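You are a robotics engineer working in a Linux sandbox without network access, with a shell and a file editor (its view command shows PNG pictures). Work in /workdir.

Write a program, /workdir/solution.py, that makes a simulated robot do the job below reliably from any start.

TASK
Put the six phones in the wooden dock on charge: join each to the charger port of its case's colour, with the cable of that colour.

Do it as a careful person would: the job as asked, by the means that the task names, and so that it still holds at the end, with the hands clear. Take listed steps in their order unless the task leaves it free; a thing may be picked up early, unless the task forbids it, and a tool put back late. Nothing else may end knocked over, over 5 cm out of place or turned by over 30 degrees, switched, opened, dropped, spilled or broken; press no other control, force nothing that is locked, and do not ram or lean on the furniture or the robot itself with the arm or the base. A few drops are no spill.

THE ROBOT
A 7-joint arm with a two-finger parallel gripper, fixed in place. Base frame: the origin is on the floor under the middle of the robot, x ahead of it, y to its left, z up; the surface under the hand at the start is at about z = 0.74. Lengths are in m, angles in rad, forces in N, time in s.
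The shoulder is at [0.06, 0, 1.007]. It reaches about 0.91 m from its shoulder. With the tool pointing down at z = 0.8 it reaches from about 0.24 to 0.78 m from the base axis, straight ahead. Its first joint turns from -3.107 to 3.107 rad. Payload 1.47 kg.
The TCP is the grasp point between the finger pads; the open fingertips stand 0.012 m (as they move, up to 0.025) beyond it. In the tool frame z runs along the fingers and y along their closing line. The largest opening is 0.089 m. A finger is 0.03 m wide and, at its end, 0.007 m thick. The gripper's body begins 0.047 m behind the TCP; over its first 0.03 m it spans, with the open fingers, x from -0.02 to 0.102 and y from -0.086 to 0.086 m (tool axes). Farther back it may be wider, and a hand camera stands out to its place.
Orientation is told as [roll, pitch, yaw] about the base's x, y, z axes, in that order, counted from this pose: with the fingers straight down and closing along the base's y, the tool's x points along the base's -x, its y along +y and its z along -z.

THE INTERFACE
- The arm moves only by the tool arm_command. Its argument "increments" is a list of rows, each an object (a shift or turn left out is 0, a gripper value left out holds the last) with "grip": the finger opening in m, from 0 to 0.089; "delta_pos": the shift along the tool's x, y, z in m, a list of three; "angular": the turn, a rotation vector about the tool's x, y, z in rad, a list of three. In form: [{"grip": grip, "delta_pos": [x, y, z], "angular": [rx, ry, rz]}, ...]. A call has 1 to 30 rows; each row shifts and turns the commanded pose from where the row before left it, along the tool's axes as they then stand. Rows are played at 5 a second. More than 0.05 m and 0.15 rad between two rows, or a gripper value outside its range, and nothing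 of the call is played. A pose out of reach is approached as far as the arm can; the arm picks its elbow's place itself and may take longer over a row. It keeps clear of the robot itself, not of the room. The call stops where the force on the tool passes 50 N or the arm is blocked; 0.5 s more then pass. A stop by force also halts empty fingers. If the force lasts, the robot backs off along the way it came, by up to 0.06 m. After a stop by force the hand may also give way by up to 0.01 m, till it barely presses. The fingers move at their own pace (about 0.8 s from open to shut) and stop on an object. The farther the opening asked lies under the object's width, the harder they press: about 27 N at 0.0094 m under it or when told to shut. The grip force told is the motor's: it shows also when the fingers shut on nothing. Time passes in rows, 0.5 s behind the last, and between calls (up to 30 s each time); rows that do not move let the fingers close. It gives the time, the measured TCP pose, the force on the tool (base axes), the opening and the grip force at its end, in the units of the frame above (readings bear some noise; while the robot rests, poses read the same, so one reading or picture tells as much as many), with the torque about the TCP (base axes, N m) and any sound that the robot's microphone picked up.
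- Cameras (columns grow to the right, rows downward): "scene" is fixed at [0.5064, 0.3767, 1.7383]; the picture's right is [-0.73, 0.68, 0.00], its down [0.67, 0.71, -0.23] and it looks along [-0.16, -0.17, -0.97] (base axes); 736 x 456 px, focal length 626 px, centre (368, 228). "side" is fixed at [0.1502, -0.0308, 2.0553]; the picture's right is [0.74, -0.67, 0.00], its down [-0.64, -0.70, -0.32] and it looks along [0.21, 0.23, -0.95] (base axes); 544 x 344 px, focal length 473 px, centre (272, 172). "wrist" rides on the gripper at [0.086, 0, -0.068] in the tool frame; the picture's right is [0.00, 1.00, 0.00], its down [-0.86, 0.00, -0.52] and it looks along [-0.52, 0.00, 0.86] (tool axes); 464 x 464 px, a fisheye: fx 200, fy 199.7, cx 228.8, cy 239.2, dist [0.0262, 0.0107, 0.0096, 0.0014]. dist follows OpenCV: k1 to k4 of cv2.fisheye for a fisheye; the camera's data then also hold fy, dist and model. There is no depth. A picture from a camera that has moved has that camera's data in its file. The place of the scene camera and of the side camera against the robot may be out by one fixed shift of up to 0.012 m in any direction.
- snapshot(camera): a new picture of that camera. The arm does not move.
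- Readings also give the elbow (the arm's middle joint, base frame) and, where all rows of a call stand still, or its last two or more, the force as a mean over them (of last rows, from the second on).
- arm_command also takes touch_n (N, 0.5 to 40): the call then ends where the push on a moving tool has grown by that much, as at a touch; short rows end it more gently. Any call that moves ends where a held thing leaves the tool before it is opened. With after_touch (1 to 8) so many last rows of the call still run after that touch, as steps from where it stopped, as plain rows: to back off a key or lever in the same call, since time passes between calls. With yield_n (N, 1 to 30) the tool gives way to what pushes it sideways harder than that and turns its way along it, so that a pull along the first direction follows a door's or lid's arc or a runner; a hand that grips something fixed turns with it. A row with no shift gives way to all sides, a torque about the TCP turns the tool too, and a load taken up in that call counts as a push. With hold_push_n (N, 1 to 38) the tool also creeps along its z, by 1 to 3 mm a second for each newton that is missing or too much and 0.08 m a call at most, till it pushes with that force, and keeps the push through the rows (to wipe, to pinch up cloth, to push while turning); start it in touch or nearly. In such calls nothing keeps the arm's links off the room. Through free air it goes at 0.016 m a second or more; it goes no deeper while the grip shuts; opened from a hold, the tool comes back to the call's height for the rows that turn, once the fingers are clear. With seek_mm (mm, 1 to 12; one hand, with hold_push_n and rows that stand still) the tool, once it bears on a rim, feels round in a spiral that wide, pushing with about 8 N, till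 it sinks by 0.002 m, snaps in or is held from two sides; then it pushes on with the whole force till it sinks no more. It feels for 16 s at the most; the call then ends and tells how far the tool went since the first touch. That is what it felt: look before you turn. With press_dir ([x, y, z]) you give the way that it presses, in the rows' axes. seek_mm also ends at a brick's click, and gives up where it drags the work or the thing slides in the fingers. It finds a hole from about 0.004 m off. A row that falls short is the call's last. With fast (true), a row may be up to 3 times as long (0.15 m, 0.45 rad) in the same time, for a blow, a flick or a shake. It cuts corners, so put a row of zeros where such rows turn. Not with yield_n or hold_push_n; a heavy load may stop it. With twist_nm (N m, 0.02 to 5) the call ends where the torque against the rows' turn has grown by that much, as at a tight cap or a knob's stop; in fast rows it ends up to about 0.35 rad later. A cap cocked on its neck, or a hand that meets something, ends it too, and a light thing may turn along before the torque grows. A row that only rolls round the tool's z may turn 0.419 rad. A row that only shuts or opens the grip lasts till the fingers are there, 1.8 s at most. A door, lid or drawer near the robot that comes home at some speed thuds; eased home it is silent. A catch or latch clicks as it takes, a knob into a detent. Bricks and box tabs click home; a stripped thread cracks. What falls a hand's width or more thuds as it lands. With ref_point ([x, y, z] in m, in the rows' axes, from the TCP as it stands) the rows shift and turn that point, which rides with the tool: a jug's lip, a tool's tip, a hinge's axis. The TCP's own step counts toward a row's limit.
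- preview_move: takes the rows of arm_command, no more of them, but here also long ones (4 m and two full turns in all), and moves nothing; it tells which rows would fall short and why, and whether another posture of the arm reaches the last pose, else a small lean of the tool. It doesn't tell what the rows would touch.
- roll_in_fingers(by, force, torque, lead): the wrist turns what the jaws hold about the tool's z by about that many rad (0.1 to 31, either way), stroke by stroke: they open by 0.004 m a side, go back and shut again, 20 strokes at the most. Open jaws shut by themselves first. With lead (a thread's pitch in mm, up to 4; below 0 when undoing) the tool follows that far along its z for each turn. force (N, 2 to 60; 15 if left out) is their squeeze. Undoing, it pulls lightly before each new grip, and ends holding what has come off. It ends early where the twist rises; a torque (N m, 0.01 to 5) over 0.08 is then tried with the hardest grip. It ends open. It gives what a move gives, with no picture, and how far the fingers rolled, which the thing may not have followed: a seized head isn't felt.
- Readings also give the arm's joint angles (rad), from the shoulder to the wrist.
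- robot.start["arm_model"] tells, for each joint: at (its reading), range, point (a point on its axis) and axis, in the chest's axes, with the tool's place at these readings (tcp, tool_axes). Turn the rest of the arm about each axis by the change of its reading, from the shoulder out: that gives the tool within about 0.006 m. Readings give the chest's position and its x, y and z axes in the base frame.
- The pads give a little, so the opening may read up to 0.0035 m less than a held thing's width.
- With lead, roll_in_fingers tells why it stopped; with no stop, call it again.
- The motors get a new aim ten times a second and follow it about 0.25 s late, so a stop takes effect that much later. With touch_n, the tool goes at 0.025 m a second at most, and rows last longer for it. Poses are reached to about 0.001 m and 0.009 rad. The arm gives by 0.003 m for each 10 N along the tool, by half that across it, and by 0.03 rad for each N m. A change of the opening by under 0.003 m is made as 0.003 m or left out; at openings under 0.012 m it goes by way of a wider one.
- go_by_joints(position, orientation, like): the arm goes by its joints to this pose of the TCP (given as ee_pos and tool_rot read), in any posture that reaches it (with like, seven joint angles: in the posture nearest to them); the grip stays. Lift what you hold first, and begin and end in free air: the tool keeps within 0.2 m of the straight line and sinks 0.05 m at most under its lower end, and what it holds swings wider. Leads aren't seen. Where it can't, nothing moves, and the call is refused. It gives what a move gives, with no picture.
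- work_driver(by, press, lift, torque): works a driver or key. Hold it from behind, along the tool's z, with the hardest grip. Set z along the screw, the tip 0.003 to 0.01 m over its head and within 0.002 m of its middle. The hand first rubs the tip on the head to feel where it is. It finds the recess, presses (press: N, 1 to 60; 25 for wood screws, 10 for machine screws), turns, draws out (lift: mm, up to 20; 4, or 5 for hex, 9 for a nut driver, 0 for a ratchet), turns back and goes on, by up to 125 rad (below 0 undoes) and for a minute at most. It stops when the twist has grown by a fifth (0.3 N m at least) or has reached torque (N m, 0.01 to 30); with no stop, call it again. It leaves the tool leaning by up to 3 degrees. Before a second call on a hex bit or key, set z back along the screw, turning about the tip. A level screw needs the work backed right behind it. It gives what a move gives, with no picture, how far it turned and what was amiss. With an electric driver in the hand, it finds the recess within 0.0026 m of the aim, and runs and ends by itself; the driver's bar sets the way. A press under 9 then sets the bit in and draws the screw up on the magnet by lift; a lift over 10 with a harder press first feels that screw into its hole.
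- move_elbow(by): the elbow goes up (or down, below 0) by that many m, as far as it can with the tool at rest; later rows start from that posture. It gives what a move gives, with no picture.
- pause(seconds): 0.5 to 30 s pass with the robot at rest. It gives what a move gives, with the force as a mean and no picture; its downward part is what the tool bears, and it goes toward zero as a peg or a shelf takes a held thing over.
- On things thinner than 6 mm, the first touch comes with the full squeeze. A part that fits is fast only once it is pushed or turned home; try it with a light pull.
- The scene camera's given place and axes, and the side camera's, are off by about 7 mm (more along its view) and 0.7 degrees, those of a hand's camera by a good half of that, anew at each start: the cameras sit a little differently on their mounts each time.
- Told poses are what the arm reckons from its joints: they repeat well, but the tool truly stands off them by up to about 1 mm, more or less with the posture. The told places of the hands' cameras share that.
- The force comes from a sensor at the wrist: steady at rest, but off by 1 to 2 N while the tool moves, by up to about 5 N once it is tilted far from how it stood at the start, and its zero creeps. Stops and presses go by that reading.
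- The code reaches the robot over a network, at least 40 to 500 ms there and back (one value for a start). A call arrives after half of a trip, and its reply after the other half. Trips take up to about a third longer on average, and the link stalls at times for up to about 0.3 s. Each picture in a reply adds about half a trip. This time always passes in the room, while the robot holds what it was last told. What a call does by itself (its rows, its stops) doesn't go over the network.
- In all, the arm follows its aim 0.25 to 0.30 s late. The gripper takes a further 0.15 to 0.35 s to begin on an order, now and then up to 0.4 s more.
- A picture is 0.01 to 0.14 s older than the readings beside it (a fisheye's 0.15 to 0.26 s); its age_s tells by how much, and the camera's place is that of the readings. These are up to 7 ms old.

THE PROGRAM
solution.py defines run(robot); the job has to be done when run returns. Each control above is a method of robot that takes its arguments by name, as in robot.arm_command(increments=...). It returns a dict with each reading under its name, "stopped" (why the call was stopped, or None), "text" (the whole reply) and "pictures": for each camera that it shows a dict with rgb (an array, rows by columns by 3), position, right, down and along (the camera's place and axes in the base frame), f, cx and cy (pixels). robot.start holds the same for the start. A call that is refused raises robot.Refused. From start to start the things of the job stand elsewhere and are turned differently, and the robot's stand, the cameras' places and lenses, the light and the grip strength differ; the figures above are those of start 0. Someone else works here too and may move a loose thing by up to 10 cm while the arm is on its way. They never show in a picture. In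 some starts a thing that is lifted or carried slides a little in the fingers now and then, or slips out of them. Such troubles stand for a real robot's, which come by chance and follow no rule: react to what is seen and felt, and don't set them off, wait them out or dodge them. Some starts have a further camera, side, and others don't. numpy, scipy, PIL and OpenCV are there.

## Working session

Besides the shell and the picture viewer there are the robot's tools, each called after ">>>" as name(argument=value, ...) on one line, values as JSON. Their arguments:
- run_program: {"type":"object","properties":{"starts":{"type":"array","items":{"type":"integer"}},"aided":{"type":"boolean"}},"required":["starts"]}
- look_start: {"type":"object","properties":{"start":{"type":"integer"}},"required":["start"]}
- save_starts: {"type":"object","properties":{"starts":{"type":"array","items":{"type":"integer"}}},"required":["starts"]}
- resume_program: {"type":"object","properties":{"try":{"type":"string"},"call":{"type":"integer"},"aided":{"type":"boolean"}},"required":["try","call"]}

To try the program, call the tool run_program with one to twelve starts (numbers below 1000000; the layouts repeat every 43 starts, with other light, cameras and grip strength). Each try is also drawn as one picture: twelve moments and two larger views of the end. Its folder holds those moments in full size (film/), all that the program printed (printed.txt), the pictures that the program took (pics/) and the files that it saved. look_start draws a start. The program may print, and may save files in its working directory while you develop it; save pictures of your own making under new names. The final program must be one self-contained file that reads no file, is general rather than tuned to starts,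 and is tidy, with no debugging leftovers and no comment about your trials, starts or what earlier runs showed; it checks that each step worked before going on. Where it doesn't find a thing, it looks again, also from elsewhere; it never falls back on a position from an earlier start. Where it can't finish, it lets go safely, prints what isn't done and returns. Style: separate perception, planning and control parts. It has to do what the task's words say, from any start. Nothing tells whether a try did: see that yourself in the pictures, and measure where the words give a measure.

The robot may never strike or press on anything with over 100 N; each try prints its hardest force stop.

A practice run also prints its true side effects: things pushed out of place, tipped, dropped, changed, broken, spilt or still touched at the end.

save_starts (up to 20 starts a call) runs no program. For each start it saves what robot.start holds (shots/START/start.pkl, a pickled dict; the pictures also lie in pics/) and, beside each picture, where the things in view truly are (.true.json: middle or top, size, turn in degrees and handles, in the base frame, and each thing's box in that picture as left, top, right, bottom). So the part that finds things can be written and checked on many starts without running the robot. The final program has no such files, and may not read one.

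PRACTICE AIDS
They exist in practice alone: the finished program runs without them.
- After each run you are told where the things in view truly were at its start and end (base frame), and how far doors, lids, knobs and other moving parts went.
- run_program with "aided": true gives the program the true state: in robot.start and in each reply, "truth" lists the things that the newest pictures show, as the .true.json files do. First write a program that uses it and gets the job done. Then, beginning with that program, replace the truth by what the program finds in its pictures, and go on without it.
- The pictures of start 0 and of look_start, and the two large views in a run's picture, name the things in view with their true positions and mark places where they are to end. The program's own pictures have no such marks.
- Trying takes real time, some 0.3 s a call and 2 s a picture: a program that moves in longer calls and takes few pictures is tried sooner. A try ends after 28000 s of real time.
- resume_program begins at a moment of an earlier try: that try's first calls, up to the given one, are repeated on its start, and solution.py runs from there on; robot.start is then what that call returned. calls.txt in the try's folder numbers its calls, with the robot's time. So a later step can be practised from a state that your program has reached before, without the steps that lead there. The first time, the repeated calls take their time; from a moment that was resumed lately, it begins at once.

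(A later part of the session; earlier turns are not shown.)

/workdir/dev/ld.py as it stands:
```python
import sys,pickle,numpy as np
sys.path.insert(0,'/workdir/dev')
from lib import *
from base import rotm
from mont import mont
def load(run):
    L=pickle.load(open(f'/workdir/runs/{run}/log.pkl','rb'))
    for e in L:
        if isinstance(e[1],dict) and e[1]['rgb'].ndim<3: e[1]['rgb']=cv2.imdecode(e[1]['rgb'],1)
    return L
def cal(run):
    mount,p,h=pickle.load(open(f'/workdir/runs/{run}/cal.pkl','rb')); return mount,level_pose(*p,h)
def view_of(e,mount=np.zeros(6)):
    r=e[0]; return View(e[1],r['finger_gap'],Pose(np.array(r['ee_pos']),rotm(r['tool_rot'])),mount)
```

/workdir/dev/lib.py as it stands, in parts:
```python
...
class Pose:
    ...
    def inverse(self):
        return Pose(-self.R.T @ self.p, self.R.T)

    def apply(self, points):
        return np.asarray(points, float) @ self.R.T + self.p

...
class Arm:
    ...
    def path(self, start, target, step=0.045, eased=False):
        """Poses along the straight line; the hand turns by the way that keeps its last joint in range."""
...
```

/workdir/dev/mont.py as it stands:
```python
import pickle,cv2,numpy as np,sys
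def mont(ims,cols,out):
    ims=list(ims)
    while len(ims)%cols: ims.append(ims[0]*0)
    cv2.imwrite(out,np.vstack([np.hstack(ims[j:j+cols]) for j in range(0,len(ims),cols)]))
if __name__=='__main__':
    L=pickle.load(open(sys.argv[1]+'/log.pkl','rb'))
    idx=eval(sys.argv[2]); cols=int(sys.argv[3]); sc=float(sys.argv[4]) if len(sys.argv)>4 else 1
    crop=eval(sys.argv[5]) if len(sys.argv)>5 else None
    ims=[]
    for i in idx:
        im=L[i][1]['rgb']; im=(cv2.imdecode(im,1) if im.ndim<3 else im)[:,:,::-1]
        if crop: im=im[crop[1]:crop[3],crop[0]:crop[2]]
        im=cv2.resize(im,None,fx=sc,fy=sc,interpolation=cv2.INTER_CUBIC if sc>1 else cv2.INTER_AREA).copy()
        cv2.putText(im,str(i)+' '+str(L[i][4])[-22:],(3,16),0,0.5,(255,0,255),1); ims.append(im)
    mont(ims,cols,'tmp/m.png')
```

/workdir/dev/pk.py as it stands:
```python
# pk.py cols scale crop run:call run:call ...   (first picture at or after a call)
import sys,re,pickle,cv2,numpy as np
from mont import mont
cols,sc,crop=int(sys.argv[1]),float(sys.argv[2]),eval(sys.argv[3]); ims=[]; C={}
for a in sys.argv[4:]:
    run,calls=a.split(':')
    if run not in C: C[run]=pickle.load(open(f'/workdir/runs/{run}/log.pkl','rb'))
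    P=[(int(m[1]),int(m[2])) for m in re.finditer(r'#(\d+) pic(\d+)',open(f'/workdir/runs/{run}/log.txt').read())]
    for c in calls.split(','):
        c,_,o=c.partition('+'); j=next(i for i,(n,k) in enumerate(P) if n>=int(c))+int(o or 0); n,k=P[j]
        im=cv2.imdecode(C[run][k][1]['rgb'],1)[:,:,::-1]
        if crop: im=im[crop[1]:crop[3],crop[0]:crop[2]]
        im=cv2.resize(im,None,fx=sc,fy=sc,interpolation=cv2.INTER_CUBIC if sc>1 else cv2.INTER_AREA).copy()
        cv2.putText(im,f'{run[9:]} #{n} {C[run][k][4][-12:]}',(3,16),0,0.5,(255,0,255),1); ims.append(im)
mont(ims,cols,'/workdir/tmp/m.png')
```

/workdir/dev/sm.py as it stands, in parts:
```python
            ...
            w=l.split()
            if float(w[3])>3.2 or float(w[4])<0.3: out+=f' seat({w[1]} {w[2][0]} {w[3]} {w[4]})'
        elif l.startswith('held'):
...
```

```bash
cd /workdir; sed -i 's/if float(w\[3\])>3.2 or float(w\[4\])<0.3:/if float(w[4])>0.15 and (float(w[3])>3.2 or float(w[4])<0.3):/' dev/sm.py; python3 dev/sm.py 020_start23 020_start26 020_start28 020_start29 020_start30 020_start33 | sed 's/T(take) !take failed/!TF/; s/ <thud>//' | cut -c1-230
```

```text
== 020_start23
#31 join green w: | w[-189,-16,4] h39 p1 r0 0.97 DROP(#47 z[-74, -184, 357])
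#61 park blue w: | w[-111,-470,4] h15 p0 r-8 0.97 T(lay_down)
#95 park green c: | c[-116,-30,1] h-98 p0 r0 1 DROP(#108 z[-134, 25, 289])
#122 join black w: | w[-89,-65,4] h-17 p1 r0 0.98 H13/7.7 | n[-32,-493,4] h3 p3 r-0 0.96 S15/0.6 H8/4.6
#203 park white w: | w[-100,-285,5] h-7 p2 r-9 0.98
#237 join blue w: | w[-175,-469,4] h-5 p0 r-10 0.97 H10/6.9 | n[-28,-316,3] h-1 p3 r-5 0.97 H8/5.6
#306 park white w: | w[-176,-99,6] h-5 p0 r15 0.98
#340 join green w: | w[-177,85,4] h56 p0 r-5 0.93 H8/6.3 | n[-30,-221,3] h6 p4 r-0 0.97 H10/6.2
#410 park yellow n: | n[-52,-397,3] h-11 p1 r-0 0.97
#444 join white w: | w[-176,-260,6] h-5 p-2 r-10 0.98 H10/7.2 | n[-26,-406,4] h1 p3 r-3 0.97 H8/5.5
#517 join yellow w: | w[-186,-383,4] h-3 p1 r-0 0.96 H8/7.8 | n[-34,-134,7] h5 p-6 r3 0.93 S18/0.4 S16/0.4 S16/0.3 I22/2.5 F-2/0.0
#636 join yellow n: | n[-36,-139,7] h-2 p-7 r4 0.93 F0/0.0
#682 park red c: | c[-182,-182,1] h-23 p0 r0 1
#712 join red w: | w[-152,-174,4] h-5 p1 r-0 0.97 H7/7.6 | n[-28,-46,4] h2 p3 r-0 0.98 H8/5.7
#782 redo yellow w: <pop> H7/7.7 | n[-34,-134,6] h5 p-7 r2 0.93 F0/0.0
#860 join yellow n: | n[-31,-138,7] h-3 p-8 r4 0.92 F-0/0.0
#906 redo yellow w: <pop> H8/7.2 | n[-34,-133,7] h5 p-6 r3 0.93 F-0/0.0
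#984 join yellow n: | n[-25,-127,6] h4 p-8 r2 0.93 F0/0.0
#1031 redo yellow w: <pop> H8/7.6 | n[-34,-133,7] h5 p-7 r-1 0.93 F-0/0.0
#1109 join yellow n: | n[-35,-140,6] h-3 p-7 r3 0.92 F0/0.0
#1155 redo yellow w: <pop> H8/7.0 | n[-34,-133,6] h5 p-7 r2 0.93 F-0/0.0
#1233 join yellow n: | n[-28,-132,7] h0 p-8 r2 0.92 F-0/0.0
#1280 redo yellow w: <pop> H8/7.1 | n[-33,-133,6] h6 p-7 r2 0.93 F-0/0.0
#1357 join yellow n: | n[-38,-140,8] h-1 p-6 r4 0.93 F0/0.0
#1403 redo yellow w: <pop> H8/7.4 | n[-34,-132,6] h5 p-7 r-1 0.93 F-0/0.0
#1482 join yellow n: | n[-36,-139,7] h-2 p-6 r4 0.91 F0/0.0
#1528 redo yellow w: <pop> H8/7.1 | n[-34,-133,7] h5 p-7 r3 0.93 F0/0.0
#1605 join yellow n: | n[-34,-134,7] h0 p-8 r3 0.92 F-0/0.0
#1651 redo yellow w: <pop> H8/7.2 | n[-34,-133,7] h5 p-7 r-0 0.93 F-0/0.0
#1729 join yellow n: | n[-38,-139,7] h-1 p-7 r4 0.93 F0/0.0 seat(black n 4.0 0.96)
== 020_start26
#31 park blue w: | w[-33,-532,4] h-21 p1 r-8 0.98
#65 join black w: | w[-100,-67,5] h-13 p2 r-0 0.97 H9/6.7 | n[-26,-502,4] h1 p3 r0 0.96 !take failed 0.0208
#123 join black n: | n[-26,-502,4] h-1 p0 r2 0.97 !take failed 0.0211
#146 join yellow w: | w[-149,-303,5] h13 p0 r10 0.95 T(take) H8/7.1 | n[-31,-140,5] h-4 p2 r3 0.96 H9/5.7
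#218 park green w: | w[-69,34,5] h-14 p1 r-10 0.97
#252 park green w: | w[-151,40,5] h-7 p0 r12 0.97 DROP(#269 z[-139, 26, 338])
#283 park white c: | c[-128,-290,1] h-8 p0 r0 1
#313 join white w: | w[-151,-324,6] h-4 p1 r-13 0.97 DROP(#329 z[-67, -364, 351])
#343 join white w: | w[-152,-332,8] h-95 p-9 r12 0.91 !TF 0.0264
#369 park white c: | c[-150,-272,1] h-83 p0 r0 1 T(take)
#399 join blue w: | w[-176,-449,5] h-5 p0 r-9 0.97 H9/8.3 | n[-30,-321,5] h-4 p3 r2 0.97 H8/4.3
#470 join white w: | w[-145,-379,6] h12 p4 r-2 0.97 !TF 0.0264
#497 join white w: | w[-145,-379,6] h12 p4 r2 0.98 !TF 0.0256
#524 park white c: | c[-190,-386,1] h0 p0 r0 1
#554 join white w: | w[-160,-490,6] h3 p4 r2 0.98 H9/8.3 !no plug
#605 join white n: | n[-53,-286,5] h23 p3 r0 0.97 T(take) H8/5.3
#643 park red n: | n[-63,-221,4] h-21 p-0 r-3 0.98
#677 join red w: | w[-189,-204,5] h-6 p2 r0 0.97 H9/8.4 | n[-33,-44,7] h4 p-10 r-7 0.98 H8/5.4
#748 join green w: | w[-232,76,6] h-98 p-0 r-38 0.89 T(take) H8/7.6 | n[-29,-229,5] h-3 p5 r-2 0.97 H8/4.7
#823 redo black w: seat(black w 4.5 0.35) S19/0.6 <pop> H8/7.1 | n[-29,-496,4] h-1 p4 r-0 0.97 !take failed 0.0208
#898 join black n: | n[-29,-496,4] h-1 p3 r0 0.97 !take failed 0.0211
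#921 redo black w: <pop> H11/8.1 | n[-27,-494,4] h2 p4 r-0 0.97 !take failed 0.0208
#975 join black n: | n[-28,-494,4] h1 p3 r0 0.95 !take failed 0.0216
#998 redo black w: <pop> H8/8.0 | n[-28,-495,4] h0 p3 r0 0.97 !take failed 0.0208
#1053 join black n: | n[-28,-495,4] h-0 p4 r0 0.97 !take failed 0.0211
#1076 redo black w: <pop> H12/7.8 | n[-28,-496,4] h1 p3 r0 0.96 !take failed 0.0208 seat(black n -2.0 0.16)
#1130 join black n: | n[-28,-495,4] h1 p4 r-1 0.95 !take failed 0.0216
#1153 redo black w: <pop> H10/7.8 | n[-27,-495,4] h2 p4 r-0 0.97 !take failed 0.0208
#1209 join black n: | n[-27,-495,4] h1 p4 r-0 0.97 !take failed 0.0221
#1232 redo black w: <pop> H11/7.6 | n[-28,-495,4] h1 p2 r0 0.96 !take failed 0.0208
#1289 join black n: | n[-28,-495,4] h1 p3 r1 0.97 !take failed 0.0208
#1312 redo black w: <pop> H11/7.7 | n[-28,-495,3] h1 p2 r-0 0.96 !take failed 0.0208
#1366 join black n: | n[-28,-495,4] h1 p4 r-0 0.96 !take failed 0.0216
#1389 redo black w: <pop> H10/8.1 | n[-28,-496,4] h1 p1 r0 0.97 !take failed 0.0208
#1444 join black n: | n[-27,-496,3] h1 p5 r0 0.96 !take failed 0.0211
#1467 redo black w: <pop> H10/7.7 | n[-28,-496,4] h2 p3 r-0 0.96 !take failed 0.0208 seat(black w 0.0 0.29)
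#1521 join black n: | n[-28,-496,4] h1 p3 r0 0.97 !take failed 0.0216 seat(blue w 3.5 0.16) seat(blue n 4.0 0.96) seat(green n 3.5 0.73)
== 020_start28
#31 park black w: | w[-132,-77,7] h4 p2 r20 0.97
#66 join yellow w: | w[-146,-394,5] h23 p-1 r3 0.96 DROP(#82 z[-112, -380, 355])
#96 park black w: | w[-176,-79,6] h-5 p-1 r17 0.97 DROP(#113 z[-137, -453, 258])
#127 park white w: | w[-136,-296,6] h11 p2 r9 0.99
#161 park white w: | w[-176,-109,7] h-5 p-2 r10 0.99
#195 join white w: | w[-176,-59,7] h-6 p-2 r7 0.98 H11/7.6 | n[-26,-407,5] h1 p3 r-5 0.98 H8/6.1
#268 park green w: | w[-74,2,5] h-9 p1 r1 0.98
#302 park green w: | w[-121,42,6] h-6 p1 r5 0.98
#338 join yellow w: | w[-154,-368,5] h-39 p-2 r2 0.96 !TF 0.026
#364 join green w: | w[-151,41,6] h-7 p-1 r5 0.98 H10/8.1 | n[-26,-229,5] h-2 p5 r-1 0.97 H8/5.4
#436 park blue c: | c[-58,-524,1] h-23 p0 r0 1 T(lay_down)
#466 park yellow c: | c[-226,-312,1] h-38 p0 r0 1
#496 join yellow w: | n[-92,-132,6] h-19 p7 r1 0.74 | w[-100,-112,6] h29 p3 r3 0.82 !TF 0.026
#527 join blue w: | w[-170,-409,7] h-2 p-5 r9 0.98 H12/8.3 | n[-27,-320,5] h-4 p4 r-1 0.98 H8/5.1
#602 join black w: | w[-195,-356,6] h-30 p-3 r11 0.97 H11/7.1 | n[-28,-497,5] h-1 p2 r16 0.97 H8/5.5
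#674 join yellow w: | n[-93,-132,6] h-20 p3 r-2 0.73 | w[-100,-112,6] h29 p2 r3 0.81 !TF 0.026
#704 park yellow c: | c[-162,-112,1] h-23 p0 r0 1
#734 join yellow w: | w[-133,-123,6] h53 p7 r5 0.88 H10/7.3 | n[-17,-65,5] h-6 p-27 r25 0.71 !TF 0.0212
#792 join yellow n: | n[-18,-65,9] h-5 p-21 r-4 0.87 !TF 0.0212 seat(yellow w 2.5 0.27)
#817 park red n: | n[-126,-244,4] h-11 p2 r3 0.97 T(take)
#854 join red w: | w[-192,-224,5] h-4 p1 r3 0.98 H9/8.1 | n[-35,-41,8] h-1 p-15 r-2 0.95 H10/5.2
#925 redo yellow w: seat(yellow w 3.5 0.23) seat(yellow w 3.0 0.21) I21/1.6 <pop> H10/8.2 !no plug seat(yellow w 2.0 0.27)
#994 redo yellow w: <pop> H10/7.9 !no plug seat(yellow w 2.0 0.29)
#1043 redo yellow w: <pop> H8/7.1 !no plug
#1091 redo yellow w: <pop> H8/7.8 !no plug
#1139 redo yellow w: <pop> H10/7.8 !no plug
#1188 redo yellow w: <pop> H10/8.0 !no plug
== 020_start29
#31 join red w: | w[-123,-190,5] h-13 p1 r1 0.98 H10/7.0 | n[-28,-51,4] h-7 p3 r-1 0.97 H8/5.3
#101 join green w: | w[-98,54,4] h-21 p2 r0 0.97 DROP(#116 z[-74, -125, 357])
#130 park blue w: | w[-68,-472,4] h-38 p0 r10 0.97 DROP(#144 z[-75, -481, 203])
#158 join green w: | w[-163,87,4] h176 p-0 r-19 0.94 H9/8.3 !no plug
#209 join green n: | n[-40,-123,6] h53 p-11 r-0 0.95 !take failed 0.014
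#236 park white c: | c[-118,-342,1] h7 p0 r0 1
#266 join white w: | w[-144,-252,6] h-12 p2 r7 0.99 !TF 0.0256
#292 park yellow w: | w[-165,-362,4] h-32 p-0 r-0 0.98
#326 join white w: | w[-144,-252,6] h-13 p3 r7 0.99 H10/8.1 | n[-35,-409,5] h1 p3 r-1 0.98 H8/4.7
#397 join blue w: | w[-71,-476,4] h-41 p-0 r2 0.97 held(-4.0 1.03 1.03) H10/7.8 | n[-28,-319,4] h-5 p4 r-0 0.98 H8/5.2
#471 park black n: | n[-114,-132,4] h35 p0 r0 0.98 T(lay_down)
#505 join yellow w: | w[-175,-499,5] h-5 p-0 r1 0.98 H10/7.4 | n[-57,-116,5] h17 p6 r6 0.94 !TF 0.0208
#566 join yellow n: | n[-40,-116,5] h10 p5 r-0 0.92 !TF 0.0212
#592 join black w: | w[-194,-106,6] h-50 p-6 r1 0.82 !TF 0.0256
#619 join black w: | w[-193,-105,5] h-50 p-3 r-1 0.8 !TF 0.026 seat(black n 18.0 0.18)
#645 park black c: | c[-236,-76,1] h-30 p0 r0 1 T(take)
#677 join black w: | w[-157,-26,9] h4 p-16 r-2 0.97 H9/9.5 | n[-35,-494,6] h-1 p-8 r-8 0.98 S13/0.4 H8/6.5
#760 redo yellow w: <pop> H7/6.1 | n[-46,-124,5] h10 p4 r2 0.94 !TF 0.0208
#818 join yellow n: | n[-44,-124,5] h10 p5 r-1 0.94 !TF 0.0216
#844 redo yellow w: <pop> H12/8.4 | n[-42,-125,5] h8 p5 r1 0.94 !TF 0.0208
#903 join yellow n: | n[-39,-125,5] h8 p5 r-1 0.94 !TF 0.0212
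#929 redo yellow w: <pop> H11/7.4 | n[-41,-125,5] h7 p5 r1 0.94 !TF 0.0208
#987 join yellow n: | n[-39,-125,5] h8 p4 r-1 0.94 !TF 0.0212
#1013 redo yellow w: <pop> H12/7.7 | n[-39,-126,5] h7 p5 r0 0.94 !TF 0.0208
#1071 join yellow n: | n[-38,-126,5] h7 p5 r-1 0.94 !TF 0.0216
#1097 redo yellow w: <pop> H8/7.2 | n[-39,-127,5] h7 p5 r0 0.95 !TF 0.0212
#1156 join yellow n: | n[-38,-127,5] h7 p5 r-1 0.94 !TF 0.0216
#1182 redo yellow w: <pop> H10/7.2 | n[-39,-128,5] h6 p6 r-0 0.95 !TF 0.0208
#1240 join yellow n: | n[-37,-128,5] h7 p5 r-1 0.94 !TF 0.022
#1266 redo yellow w: <pop> H10/7.6 | n[-37,-128,5] h6 p5 r0 0.94 !TF 0.0208
#1325 join yellow n: | n[-35,-128,4] h6 p5 r-1 0.94 !TF 0.0212
#1352 redo yellow w: <pop> H12/7.6 | n[-36,-128,6] h5 p6 r0 0.95 !TF 0.0208
#1410 join yellow n: | n[-36,-129,5] h6 p6 r-1 0.94 !TF 0.0216
#1436 redo green w: <pop> H8/7.5 !no plug
#1484 join green n: | n[-41,-140,11] h50 p-12 r0 0.91 !take failed 0.0149
#1511 redo green w: <pop> H10/8.1 !no plug
#1562 join green n: | n[-43,-140,7] h49 p-12 r1 0.92 !take failed 0.0149
#1589 redo green w: <pop> H7/7.8 !no plug
#1637 join green n: | n[-43,-137,7] h48 p-11 r-0 0.93 !TF 0.0149
#1665 redo green w: <pop> H10/7.4 !no plug
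#1715 join green n: | n[-43,-134,7] h48 p-11 r-1 0.92 !TF 0.0149
#1743 redo green w: <pop> H11/8.1 !no plug
#1792 join green n: | n[-34,-130,6] h40 p-7 r-2 0.92 !TF 0.022
#1819 redo green w: <pop> H11/8.2 !no plug
#1867 join green n: | n[-40,-131,7] h45 p-10 r-1 0.92 !TF 0.0149
== 020_start30
#31 join red w: | w[-44,-191,5] h0 p2 r6 0.97 DROP(#48 z[24, -3, 252])
#62 park white w: | w[-106,-253,5] h-10 p1 r7 0.98
#96 join blue w: | w[-158,-476,4] h7 p1 r-0 0.97 H12/8.1 | n[-26,-321,4] h-2 p4 r0 0.97 H8/4.9
#167 park white w: | w[-176,-280,6] h-6 p-1 r10 0.98 DROP(#186 z[-162, -213, 191])
#200 park red c: | c[-78,34,1] h-60 p0 r0 1
#230 join red w: | w[-154,-231,4] h-17 p-0 r0 0.97 H11/7.8 | n[-27,-48,4] h-2 p3 r-0 0.98 H8/5.5
#302 join green w: | w[-63,62,4] h16 p-0 r-5 0.97 H10/8.2 | n[-31,-230,4] h-3 p5 r-0 0.97 H8/5.4
#376 park yellow c: | c[-130,-376,1] h-8 p0 r0 1
#406 park yellow w: | w[-145,-395,6] h32 p-5 r1 0.82 !TF 0.0256
#432 park yellow w: | w[-146,-395,6] h32 p-5 r2 0.84 !TF 0.0264
#460 join white w: | w[-203,-113,8] h-19 p-7 r12 0.98 T(take) H9/7.7 | n[-33,-407,6] h-7 p-3 r-12 0.97 H8/3.7
#533 park yellow c: | c[-204,-392,1] h-23 p0 r0 1
#563 park black n: | n[-68,-128,4] h-10 p2 r-6 0.97
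#597 join black w: | w[-188,-114,5] h-3 p2 r5 0.98 H11/8.0 | n[-35,-494,6] h4 p-9 r-8 0.97 H10/4.9
#669 join yellow w: | w[-146,-387,5] h58 p-6 r-0 0.78 !TF 0.0256
#696 join yellow w: | w[-146,-388,6] h57 p-7 r-0 0.78 !TF 0.026
#723 park yellow c: | c[-200,-458,1] h45 p0 r0 1 T(take)
#755 join yellow w: | w[-130,-453,6] h41 p-9 r2 0.81 !TF 0.0256
#783 join yellow w: | w[-132,-456,6] h36 p-6 r1 0.83 !TF 0.026
#809 park yellow c: | c[-202,-452,1] h-30 p0 r0 1
#839 join yellow w: | w[-154,-446,5] h70 p12 r3 0.83 held(-4.0 0.75 0.75) S12/0.6 S12/0.5 S12/0.7 S13/0.8 S12/0.8 S12/0.4 S12/0.5 S14/0.6 S12/0.4 S12/0.6
#962 join yellow w: | w[-45,-93,5] h1 p3 r2 0.95 H7/6.9 | n[-13,-78,11] h-50 p6 r38 0.59
#1012 redo yellow w: <pop> H11/8.3 !no plug
#1061 redo yellow w: <pop> H11/7.7 !no plug
#1110 redo yellow w: <pop> H10/7.8 !no plug
#1160 redo yellow w: <pop> H9/7.8 !no plug seat(yellow w 1.0 0.29)
== 020_start33
#31 park green w: | w[-56,35,5] h-6 p1 r1 0.98 DROP(#48 z[-82, 36, 286])
#62 join white w: | w[-133,-200,7] h-12 p3 r-8 0.99 DROP(#79 z[24, -364, 265])
#93 park yellow w: | w[-84,-314,5] h-34 p-2 r-1 0.97 T(take)
#128 park blue w: | w[-106,-507,5] h-6 p-0 r4 0.98
#163 park black c: | c[-94,-110,1] h30 p0 r0 1
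#193 park white c: | c[-60,-230,1] h158 p0 r0 1
#224 join black w: | w[-167,-42,6] h10 p2 r17 0.97 !TF 0.0256
#249 join blue w: | w[-176,-459,5] h-5 p-0 r4 0.99 H8/7.4 | n[-31,-315,6] h-2 p-8 r-2 0.98 H8/5.4
#321 join black w: | w[-165,-41,6] h5 p3 r14 0.98 H6/8.1 !no plug
#373 join black n: | n[-31,-413,5] h-14 p2 r-22 0.96 H8/5.4
#413 join yellow w: | w[-183,-284,6] h0 p3 r6 0.82 !TF 0.0256
#439 join yellow w: | w[-180,-286,6] h-0 p3 r5 0.82 !TF 0.026
#464 park yellow c: | c[-222,-342,1] h0 p0 r0 1
#494 join white w: | w[-167,-268,11] h99 p-21 r24 0.97 H13/7.5 | n[-30,-391,10] h36 p-19 r3 0.96 I20/1.8 H8/3.5
#579 join yellow w: | w[-169,-412,6] h-14 p-2 r-2 0.97 !TF 0.0256
#605 join yellow w: | w[-169,-412,5] h-14 p-2 r-1 0.97 H8/7.6 | n[-37,-131,5] h11 p4 r1 0.94 !TF 0.0209
#664 join yellow n: | n[-37,-131,5] h12 p4 r0 0.94 T(take) H8/4.1
#702 park green c: | c[-202,106,1] h-45 p0 r0 1
#732 park red n: | n[-70,-203,5] h-10 p-1 r3 0.98
#766 join green w: | w[-140,28,5] h10 p2 r3 0.95 !TF 0.0265
#792 join red w: | w[-188,-183,5] h-5 p1 r4 0.98 H8/7.1 | n[-33,-44,7] h3 p-10 r-3 0.95 H8/5.4
#865 join green w: | w[-140,28,6] h10 p3 r4 0.94 !TF 0.0256
#891 park green c: | c[-182,20,1] h7 p0 r0 1 T(take)
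#921 join green w: | w[-163,-40,5] h1 p2 r3 0.98 H10/7.3 !no plug
#972 join green n: | n[-48,-105,5] h16 p3 r5 0.97 !take failed 0.022
#999 redo green w: <pop> H7/7.6 !no plug
#1047 join green n: | n[-29,-103,5] h9 p4 r3 0.95 !TF 0.0216
#1074 redo green w: <pop> H10/8.1 !no plug
#1123 join green n: | n[-56,-82,3] h24 p-0 r-0 0.87 <pop> I21/7.1 seat(green w 2.0 0.22) seat(green w 1.0 0.17)
#1171 redo green w: seat(green w 2.0 0.24) !TF 0.0244
#1193 redo green w: <pop> held(-4.0 0.78 0.78) H11/8.1 !no plug seat(green w 5.5 0.31) S19/0.9 seat(green w 6.0 0.32) S21/0.8 seat(green w 7.0 0.31) S20/0.5
#1295 join green w: !no plug | n[-124,-122,4] h157 p2 r0 0.95 seat(green w 8.0 0.27) seat(green w 8.0 0.25) S19/0.2 seat(green w 8.0 0.23) S20/0.5 seat(green w 8.0 0.24) S19/0.9
#1368 join green w: !no plug | n[-124,-122,5] h156 p1 r8 0.94 seat(green w 8.5 0.22) seat(green w 8.5 0.24) S18/0.6 seat(green w 8.5 0.21) S19/0.7 seat(green w 8.5 0.22) S18/0.6
#1440 park green c: | c[-44,-200,1] h-53 p0 r0 1 !TF 0.0116 I18/2.0
#1483 join green n: | n[-124,-122,4] h155 p3 r-0 0.95 T(take) held(-7.0 0.67 0.17) H5/4.2 seat(black w 3.0 0.26) seat(yellow n 2.0 0.27) seat(yellow n 4.0 0.2)
#1541 join yellow w: !no plug seat(yellow n 2.0 0.26)
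#1558 join yellow w: !no plug seat(yellow n 2.0 0.27)
#1575 join yellow w: !no plug seat(yellow n 2.0 0.29)
#1592 join yellow w: !no plug seat(yellow n 3.0 0.28)
#1609 join yellow w: !no plug seat(yellow n 3.0 0.28) seat(yellow n 3.0 0.26)
```

```bash
cd /workdir; grep -E -A12 '^#108 ' runs/020_start26/log.txt | cut -c1-200; grep -E 'seat|pic' runs/020_start31/log.txt | tail -32 | cut -c1-100 | paste - - - ; cd dev; python3 pk.py 3 1.3 None 020_start26:107,110,113 020_start31:953,965,968
```

```text
#108 pic28 join/take
take failed 0.0208
#109 join/take/let_go/set_grip n1 t172.7 p[-31.9, -501.3, 85.7] F[0.1, -0.0, 0.2] g0.0248 j0.173 
#110 take/let_go/rise n3 t174.0 p[-31.7, -501.6, 106.6] F[0.0, 0.1, 0.0] g0.0248 j0.175 
#111 take/let_go/rise n1 t174.9 p[-32.0, -501.4, 110.5] F[-0.1, 0.0, 0.1] g0.0248 j0.175 
#112 check_seats/seat_gaps n5 t176.6 p[-110.7, -472.3, 110.9] F[-0.1, 0.1, 0.0] g0.0248 j0.183 
#113 pic29 check_seats/seat_gaps
seat black wide 1.0 0.53 1
seat black narrow -3.0 0.04 1
#114 _forcing/survey n3 t178.9 p[-180.4, -524.6, 150.5] F[0.1, -0.0, 0.2] g0.0888 j0.159 
#115 _forcing/survey/unfold n0 t179.9 p[-179.7, -525.1, 149.8] F[0.1, 0.2, 0.2] g0.0888 j0.007 
#116 _forcing/survey n4 t181.4 p[-179.7, -525.1, 149.8] F[0.0, 0.1, 0.3] g0.0888 j0.009 
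#117 pic30 _forcing/survey
#975 check_seats/push_home/take n6 t1339.0 p[-26.1, -450.5, 43.1] F[0.6, -0.4, 0.4] g0.0255 j-0.258 	#976 check_seats/push_home/take/set_grip n1 t1340.2 p[-26.3, -449.4, 42.9] F[0.3, 1.7, 0.3] g0.0161 	#977 check_seats/push_home/press n4 t1341.6 p[-26.1, -449.7, 42.9] F[-7.1, 4.1, 2.7] g0.0161 j-0.255
#978 check_seats/push_home/press n4 t1343.0 p[-26.0, -449.7, 42.9] F[-12.3, 5.3, 5.0] g0.0161 j-0.25	#979 check_seats/push_home/press n4 t1344.5 p[-25.9, -449.9, 42.9] F[-16.0, 5.6, 5.3] g0.0161 j-0.25	#980 check_seats/push_home/press n4 t1345.8 p[-25.7, -449.9, 42.7] F[-19.5, 5.1, 5.2] g0.0161 j-0.25
#981 check_seats/push_home/press n4 t1347.3 p[-25.7, -449.9, 42.6] F[-3.1, 2.7, 2.4] g0.0161 j-0.253	#982 check_seats/push_home/let_go/set_grip n1 t1348.9 p[-25.7, -449.9, 42.7] F[1.0, -0.6, 0.0] g0.02	#985 push_home/seat_gaps n5 t1352.7 p[-109.7, -473.1, 109.5] F[0.8, -0.4, -0.2] g0.0269 j-0.279 
#986 pic210 push_home/seat_gaps	seat black wide 7.5 0.18 1	seat black narrow 2.0 0.49 1
#987 check_seats/seat_gaps n5 t1354.4 p[-109.3, -382.7, 109.1] F[0.6, -0.4, 0.2] g0.0269 j-0.262 	#988 pic211 check_seats/seat_gaps	seat white wide -0.5 2.35 1
seat white narrow 0.0 1.4 1	#989 check_seats/seat_gaps n5 t1356.1 p[-109.9, -292.8, 109.1] F[0.8, -0.6, 0.2] g0.0269 j-0.264 	#990 pic212 check_seats/seat_gaps
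seat blue wide 1.0 0.95 1	seat blue narrow 1.0 0.83 1	#991 check_seats/seat_gaps n6 t1358.0 p[-109.7, -202.5, 109.5] F[1.1, -0.6, 0.0] g0.0269 j-0.213 
#992 pic213 check_seats/seat_gaps	seat green wide 1.5 0.69 1	seat green narrow 0.0 0.75 1
#993 check_seats/seat_gaps n5 t1359.7 p[-110.5, -113.0, 108.9] F[0.9, -0.4, 0.4] g0.0269 j-0.154 	#994 pic214 check_seats/seat_gaps	seat yellow wide 1.5 0.31 1
seat yellow narrow 0.0 0.78 1	#995 check_seats/seat_gaps n6 t1361.6 p[-110.8, -22.9, 109.4] F[0.9, -0.6, -0.1] g0.0269 j-0.098 	#996 pic215 check_seats/seat_gaps
seat red wide 0.0 0.53 1	seat red narrow 0.0 0.77 1	
```

View /workdir/tmp/m.png

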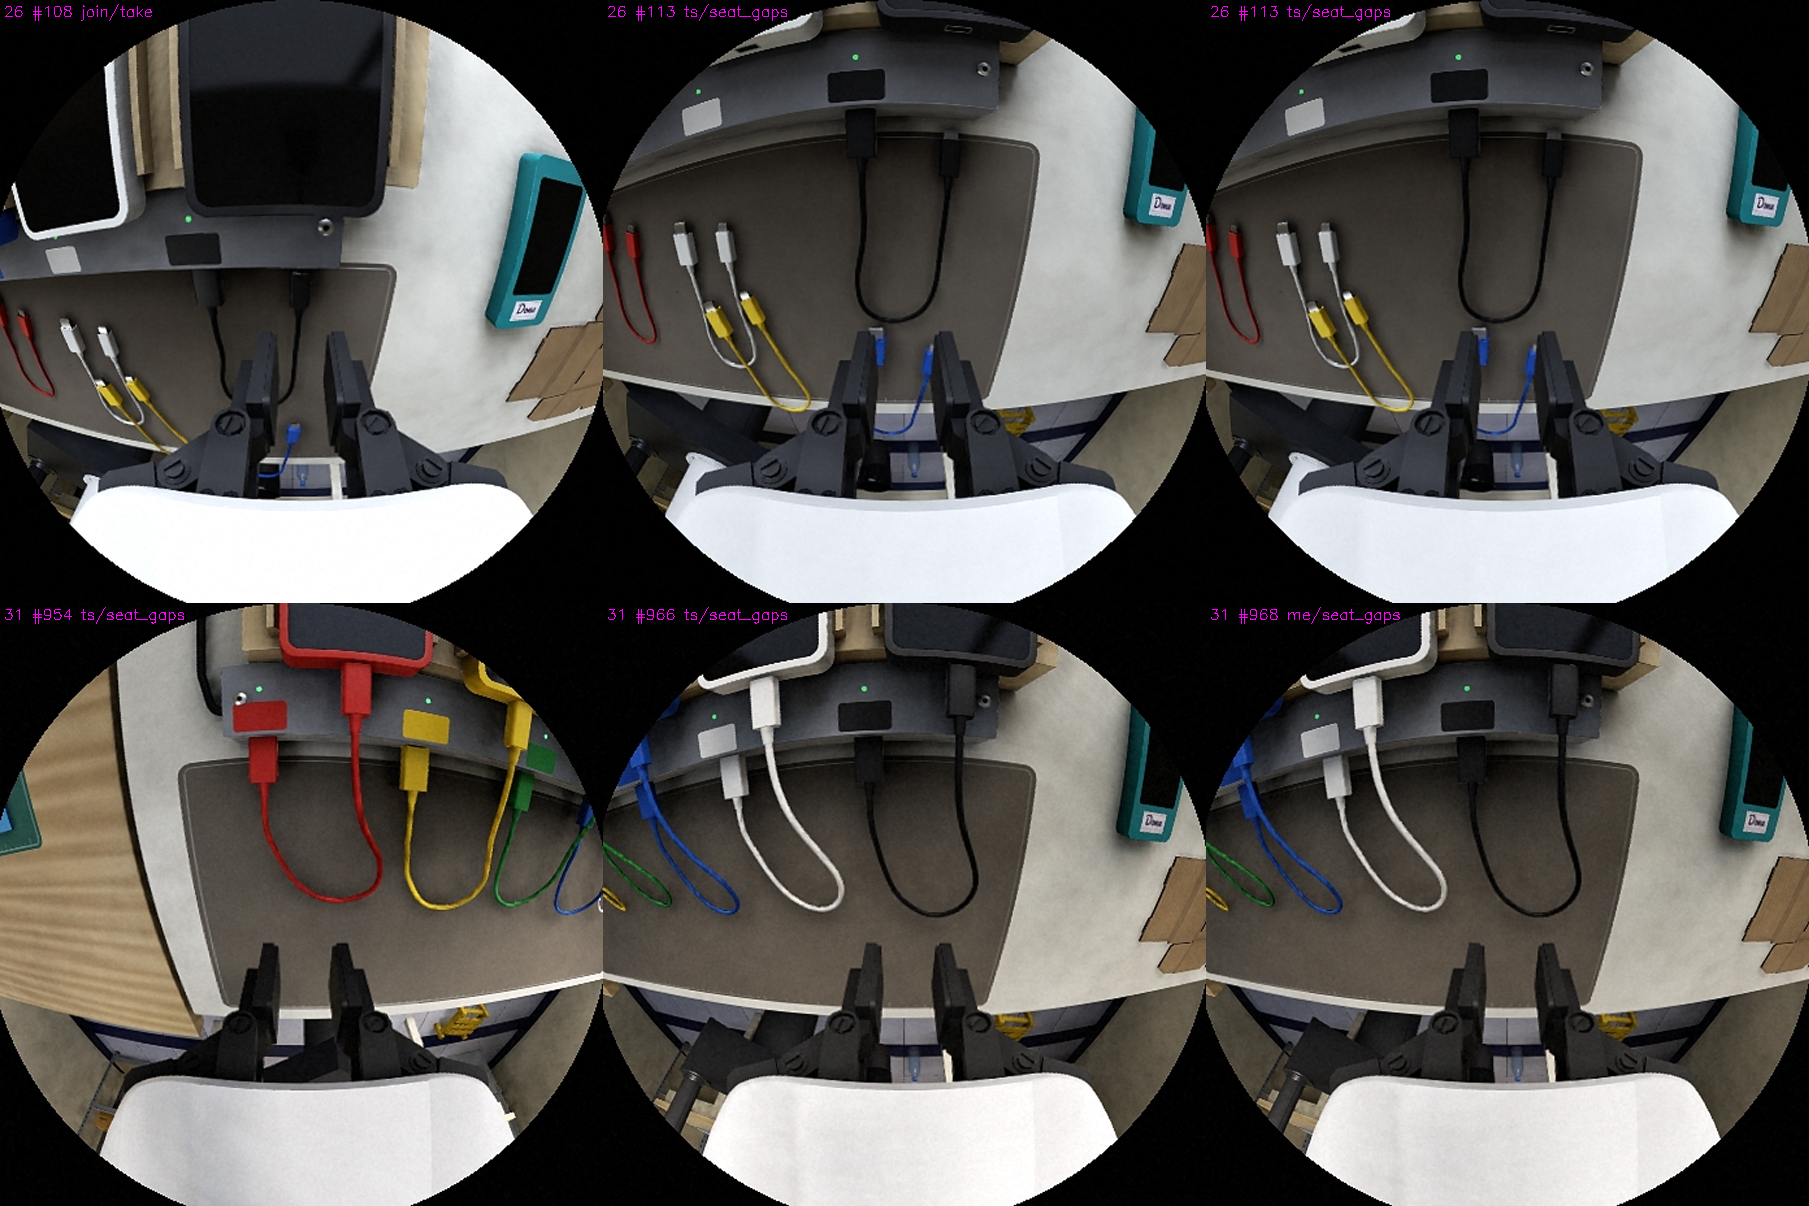

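```bash
cd /workdir; awk '/^#563 /,/^#625 /' runs/020_start23/log.txt | grep -v -E 'settle|let_go' | sed 's/join\///; s/plug_in\///; s/ j[-0-9.]* *$//' | cut -c1-130 | head -70; cd dev; python3 pk.py 4 1.0 None 020_start23:555,560,566,620,660,668,1770,1772
```

```text
#563 take n7 t924.8 p[-40.1, -134.2, 35.5] F[-0.2, -0.2, -0.4] g0.0211
#564 take n6 t926.8 p[-39.7, -134.3, 26.7] F[-0.1, -0.4, -0.2] g0.0211
#565 take/set_grip n1 t928.2 p[-39.6, -134.4, 26.9] F[-0.2, -0.5, -0.2] g0.0127
grip force 23.2 -1.3
#566 move_cable/bring_round n3 t929.6 p[-46.1, -134.6, 52.6] F[-0.3, -0.4, -0.4] g0.0127
#567 move_cable/bring_round n5 t931.4 p[-37.7, -134.5, 76.4] F[-0.1, -0.4, -0.5] g0.0127
#568 pic115 move_cable/hold_is_true
held yellow narrow 1.5 0.66 0.66
#569 insert n1 t932.8 p[-18.7, -132.9, 76.7] F[-0.1, -0.3, -0.2] g0.0127
#572 insert/press n4 t937.9 p[4.7, -134.4, 76.8] F[-0.4, -0.5, -0.4] g0.0124
#573 insert/press n4 t939.5 p[6.7, -133.7, 77.2] F[-1.1, -0.3, -0.2] g0.0124
#574 insert/press n4 t941.1 p[7.1, -133.9, 77.1] F[-5.7, 0.2, 1.1] g0.0124
#575 insert/press n4 t942.7 p[7.2, -133.9, 76.5] F[-11.0, -0.6, 2.1] g0.0124
#576 insert/press n4 t944.3 p[7.5, -133.9, 76.5] F[-18.0, -0.5, 5.2] g0.0124
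press stopped 17.6 0.4
#577 insert/press n3 t945.7 p[7.4, -133.4, 75.1] F[-2.3, 0.1, -1.0] g0.0124
#578 insert n3 t947.1 p[1.7, -133.6, 75.4] F[-0.4, 0.0, -0.9] g0.0124
#580 insert/press n4 t950.0 p[3.6, -133.2, 76.5] F[-0.4, -0.1, -0.5] g0.0124
#581 insert/press n4 t951.6 p[6.6, -133.0, 77.3] F[-0.6, 0.0, -0.6] g0.0124
#582 insert/press n4 t953.2 p[7.2, -133.0, 77.3] F[-3.5, -0.3, 0.2] g0.0124
#583 insert/press n4 t954.8 p[7.4, -133.1, 77.1] F[-11.2, -0.3, 2.9] g0.0124
#584 insert/press n4 t956.5 p[7.7, -133.2, 77.1] F[-16.1, -0.0, 4.4] g0.0124
press stopped 15.6 0.4
#585 insert/press n3 t957.9 p[7.6, -133.1, 77.1] F[-0.8, 0.1, -0.7] g0.0124
#586 insert n3 t959.2 p[2.1, -133.3, 76.8] F[-0.4, -0.1, -0.4] g0.0124
#588 insert/press n4 t962.2 p[3.4, -135.1, 77.3] F[-0.2, -0.1, -0.4] g0.0124
#589 insert/press n4 t963.8 p[6.1, -134.9, 77.1] F[-0.5, -0.1, -0.6] g0.0124
#590 insert/press n4 t965.4 p[6.9, -135.1, 76.8] F[-3.8, 0.0, -0.2] g0.0124
#591 insert/press n4 t967.0 p[7.0, -135.1, 76.5] F[-11.0, 0.0, 2.7] g0.0124
#592 insert/press n4 t968.6 p[7.2, -135.1, 76.6] F[-16.4, 0.2, 4.2] g0.0124
press stopped 16.1 0.3
#593 insert/press n3 t970.0 p[7.2, -135.1, 76.6] F[-0.7, 0.0, -0.4] g0.0124
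#594 insert n3 t971.4 p[1.1, -134.4, 76.0] F[-0.4, -0.1, -0.7] g0.0124
#596 insert/press n4 t974.4 p[4.0, -133.9, 79.3] F[-0.2, -0.4, -0.8] g0.0124
#597 insert/press n4 t976.0 p[6.2, -134.0, 80.5] F[-1.4, -0.1, 1.5] g0.0124
#598 insert/press n4 t977.6 p[7.8, -134.2, 80.8] F[-3.7, -0.3, 2.7] g0.0124
#599 insert/press n4 t979.2 p[8.6, -134.2, 80.8] F[-7.3, -0.1, 2.6] g0.0124
#600 insert/press n4 t980.8 p[9.6, -134.3, 80.8] F[-11.2, -0.1, 4.2] g0.0124
#601 insert/press n4 t982.4 p[9.9, -134.3, 80.9] F[-16.1, 0.3, 5.2] g0.0124
#602 insert/press n4 t984.0 p[10.3, -134.4, 81.1] F[-22.3, 0.0, 6.0] g0.0124
press inside 22.0 2.5
#603 insert/press n4 t985.6 p[10.4, -134.4, 81.2] F[-0.6, -0.1, 0.1] g0.0124
#604 insert n3 t986.9 p[4.0, -133.9, 81.2] F[0.1, -0.3, -0.8] g0.0124
#608 insert/press n4 t992.9 p[2.8, -134.1, 73.9] F[-6.2, -0.3, 4.2] g0.0124
#609 insert/press n4 t994.5 p[7.9, -134.4, 78.9] F[-3.8, -0.3, 8.2] g0.0124
#610 insert/press n4 t996.1 p[11.1, -134.4, 79.1] F[-3.5, -0.2, 8.1] g0.0124
#611 insert/press n4 t997.7 p[13.4, -134.4, 79.4] F[-3.2, 0.1, 9.0] g0.0124
#612 insert/press n4 t999.3 p[15.3, -134.4, 79.6] F[-3.7, 0.1, 9.2] g0.0124
#613 insert/press n4 t1000.9 p[18.7, -134.5, 79.8] F[-2.8, -0.3, 8.8] g0.0124
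#614 insert/press n4 t1002.5 p[20.5, -134.6, 79.7] F[-3.0, -0.6, 8.5] g0.0124
#615 insert/press n4 t1004.0 p[23.0, -134.4, 79.5] F[-3.7, -0.1, 8.9] g0.0124
#616 insert/press n4 t1005.6 p[25.0, -134.3, 79.8] F[-3.8, -0.6, 9.2] g0.0124
#617 insert/press n4 t1007.2 p[28.0, -134.3, 79.5] F[-3.0, -0.2, 8.3] g0.0124
press free -1.9 0.0
#618 insert/press n3 t1008.6 p[28.4, -134.3, 79.7] F[-0.7, 0.3, 2.7] g0.0124
#619 give_up n10 t1011.4 p[-50.4, -134.3, 78.2] F[-0.3, -0.1, -0.5] g0.0124
#620 give_up/lay_down n2 t1012.6 p[-50.5, -134.9, 52.6] F[-0.4, 0.2, -0.8] g0.0124
#621 give_up/lay_down n6 t1014.6 p[-50.6, -134.9, 37.5] F[-0.4, 0.1, -0.5] g0.0124
#625 check_seats/seat_gaps n5 t1021.0 p[-110.1, -112.4, 107.8] F[-0.3, 0.0, -0.7] g0.0256
```

View /workdir/tmp/m.png

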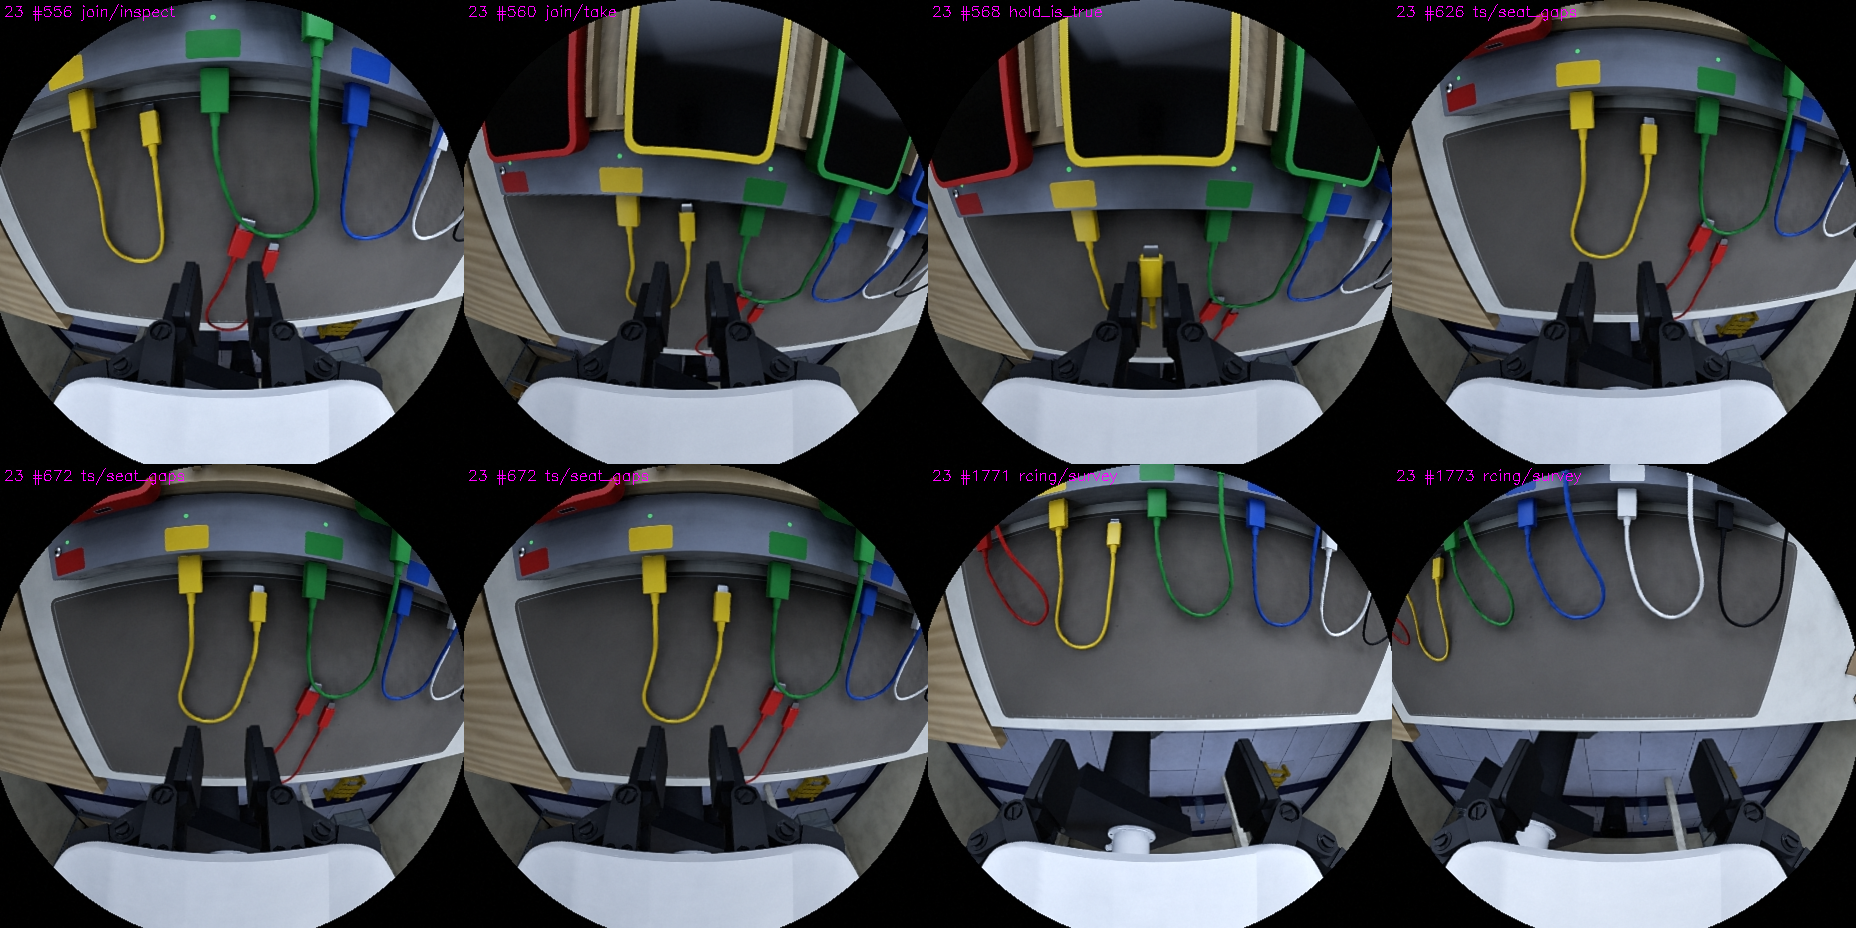

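```bash
cd /workdir/dev; cat t17.py; cat > t21.py <<'EOF'
# measured against true pose at each inspect
from ld import *
import re,glob,os
rows=[]
for run in sorted(os.listdir('../runs')):
    if not re.match(sys.argv[1],run) or not os.path.exists(f'../runs/{run}/cal.pkl'): continue
    L=pickle.load(open(f'/workdir/runs/{run}/log.pkl','rb')); mount,dock=cal(run); k=None
    for l in open(f'../runs/{run}/log.txt'):
        m=re.match(r'#(\d+) pic(\d+)',l)
        if m: n,k=int(m[1]),int(m[2])
        m=re.match(r'plug (\w+) (wide|narrow) \[(.*)\] h (\S+) p (\S+) r (\S+) (\S+)',l)
        if m:
            t=[t for t in L[k][2] or [] if t['name']==f'{m[1]} {m[2]} plug']
            if t:
                c=dock.inverse().apply(t[0]['centre'])*1000; p=np.array(m[3].split(),float)
                if np.linalg.norm(c-p)<8: rows.append((run,n,k,m[1],m[2],p,c,float(m[5]),t[0].get('tilt'),float(m[7]),float(m[4])))
pickle.dump(rows,open('../tmp/rows.pkl','wb'))
print(len(rows),t)
for sh in('wide','narrow'):
    R=[r for r in rows if r[4]==sh]
    for lo in range(60,125,4):
        Q=[r for r in R if lo-2<=r[8]<lo+2]
        if Q: print(sh,lo,len(Q),'pitch %.1f+-%.1f'%(np.mean([r[7] for r in Q]),np.std([r[7] for r in Q])),'z meas %.1f true %.1f'%(np.mean([r[5][2] for r in Q]),np.mean([r[6][2] for r in Q])))
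EOF
python3 t21.py '0(17|19|20)'; python3 t17.py 020_start23 'yellow narrow plug' | awk '$1>="#540" ' | sed -n '1,8p'
```

```text
from ld import *
import re
run=sys.argv[1]; name=sys.argv[2]; L=load(run); mount,dock=cal(run)
P={int(m[2]):int(m[1]) for m in re.finditer(r'#(\d+) pic(\d+)',open(f'../runs/{run}/log.txt').read())}
last=None
for i,e in enumerate(L):
    for t in e[2] or []:
        if t['name']==name:
            k=((dock.inverse().apply(t['centre'])*1000).round().tolist(),round(float(np.degrees(wrap(np.radians(t['yaw']+90)-dock.heading)))),t['tilt'],t.get('size'))
            if k!=last: print(P[i],e[4][-20:],k)
            last=k
print(t)
439 [{'name': 'red narrow plug', 'centre': [0.403, 0.511, 0.747], 'size': [0.012, 0.008, 0.038], 'yaw': -41.0, 'tilt': 78, 'foot_top_z': [0.739, 0.755]}]
wide 72 2 pitch -18.5+-2.5 z meas 9.8 true 8.0
wide 84 5 pitch -5.2+-2.4 z meas 6.9 true 6.4
wide 88 56 pitch -1.3+-2.5 z meas 6.0 true 5.1
wide 92 158 pitch 1.2+-2.7 z meas 5.7 true 4.1
narrow 72 4 pitch -20.5+-4.3 z meas 8.0 true 7.8
narrow 76 8 pitch -7.4+-1.2 z meas 7.1 true 7.0
narrow 80 23 pitch -8.4+-1.8 z meas 6.9 true 7.0
narrow 84 11 pitch -7.1+-2.8 z meas 7.3 true 7.2
narrow 88 12 pitch -0.8+-3.6 z meas 5.0 true 5.6
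narrow 92 158 pitch 3.4+-2.1 z meas 4.8 true 4.0
narrow 96 2 pitch 5.0+-2.0 z meas 6.2 true 5.0
2 locate_dock ([-51.0, -397.0, 4.0], -11, 90, [0.012, 0.008, 0.038])
429 e_cable/hold_is_true ([-203.0, -400.0, 71.0], 0, 89, [0.012, 0.008, 0.038])
438 _forcing/survey ([-176.0, -441.0, 6.0], 1, 79, [0.012, 0.008, 0.038])
538 e_cable/hold_is_true ([-48.0, -130.0, 7.0], 15, 89, [0.012, 0.008, 0.038])
554 join/inspect ([-33.0, -133.0, 7.0], 5, 78, [0.012, 0.008, 0.038])
568 e_cable/hold_is_true ([-31.0, -135.0, 56.0], 0, 78, [0.012, 0.008, 0.038])
626 heck_seats/seat_gaps ([-36.0, -138.0, 7.0], -3, 77, [0.012, 0.008, 0.038])
651 e_cable/hold_is_true ([-31.0, -135.0, 58.0], 0, 85, [0.012, 0.008, 0.038])
```

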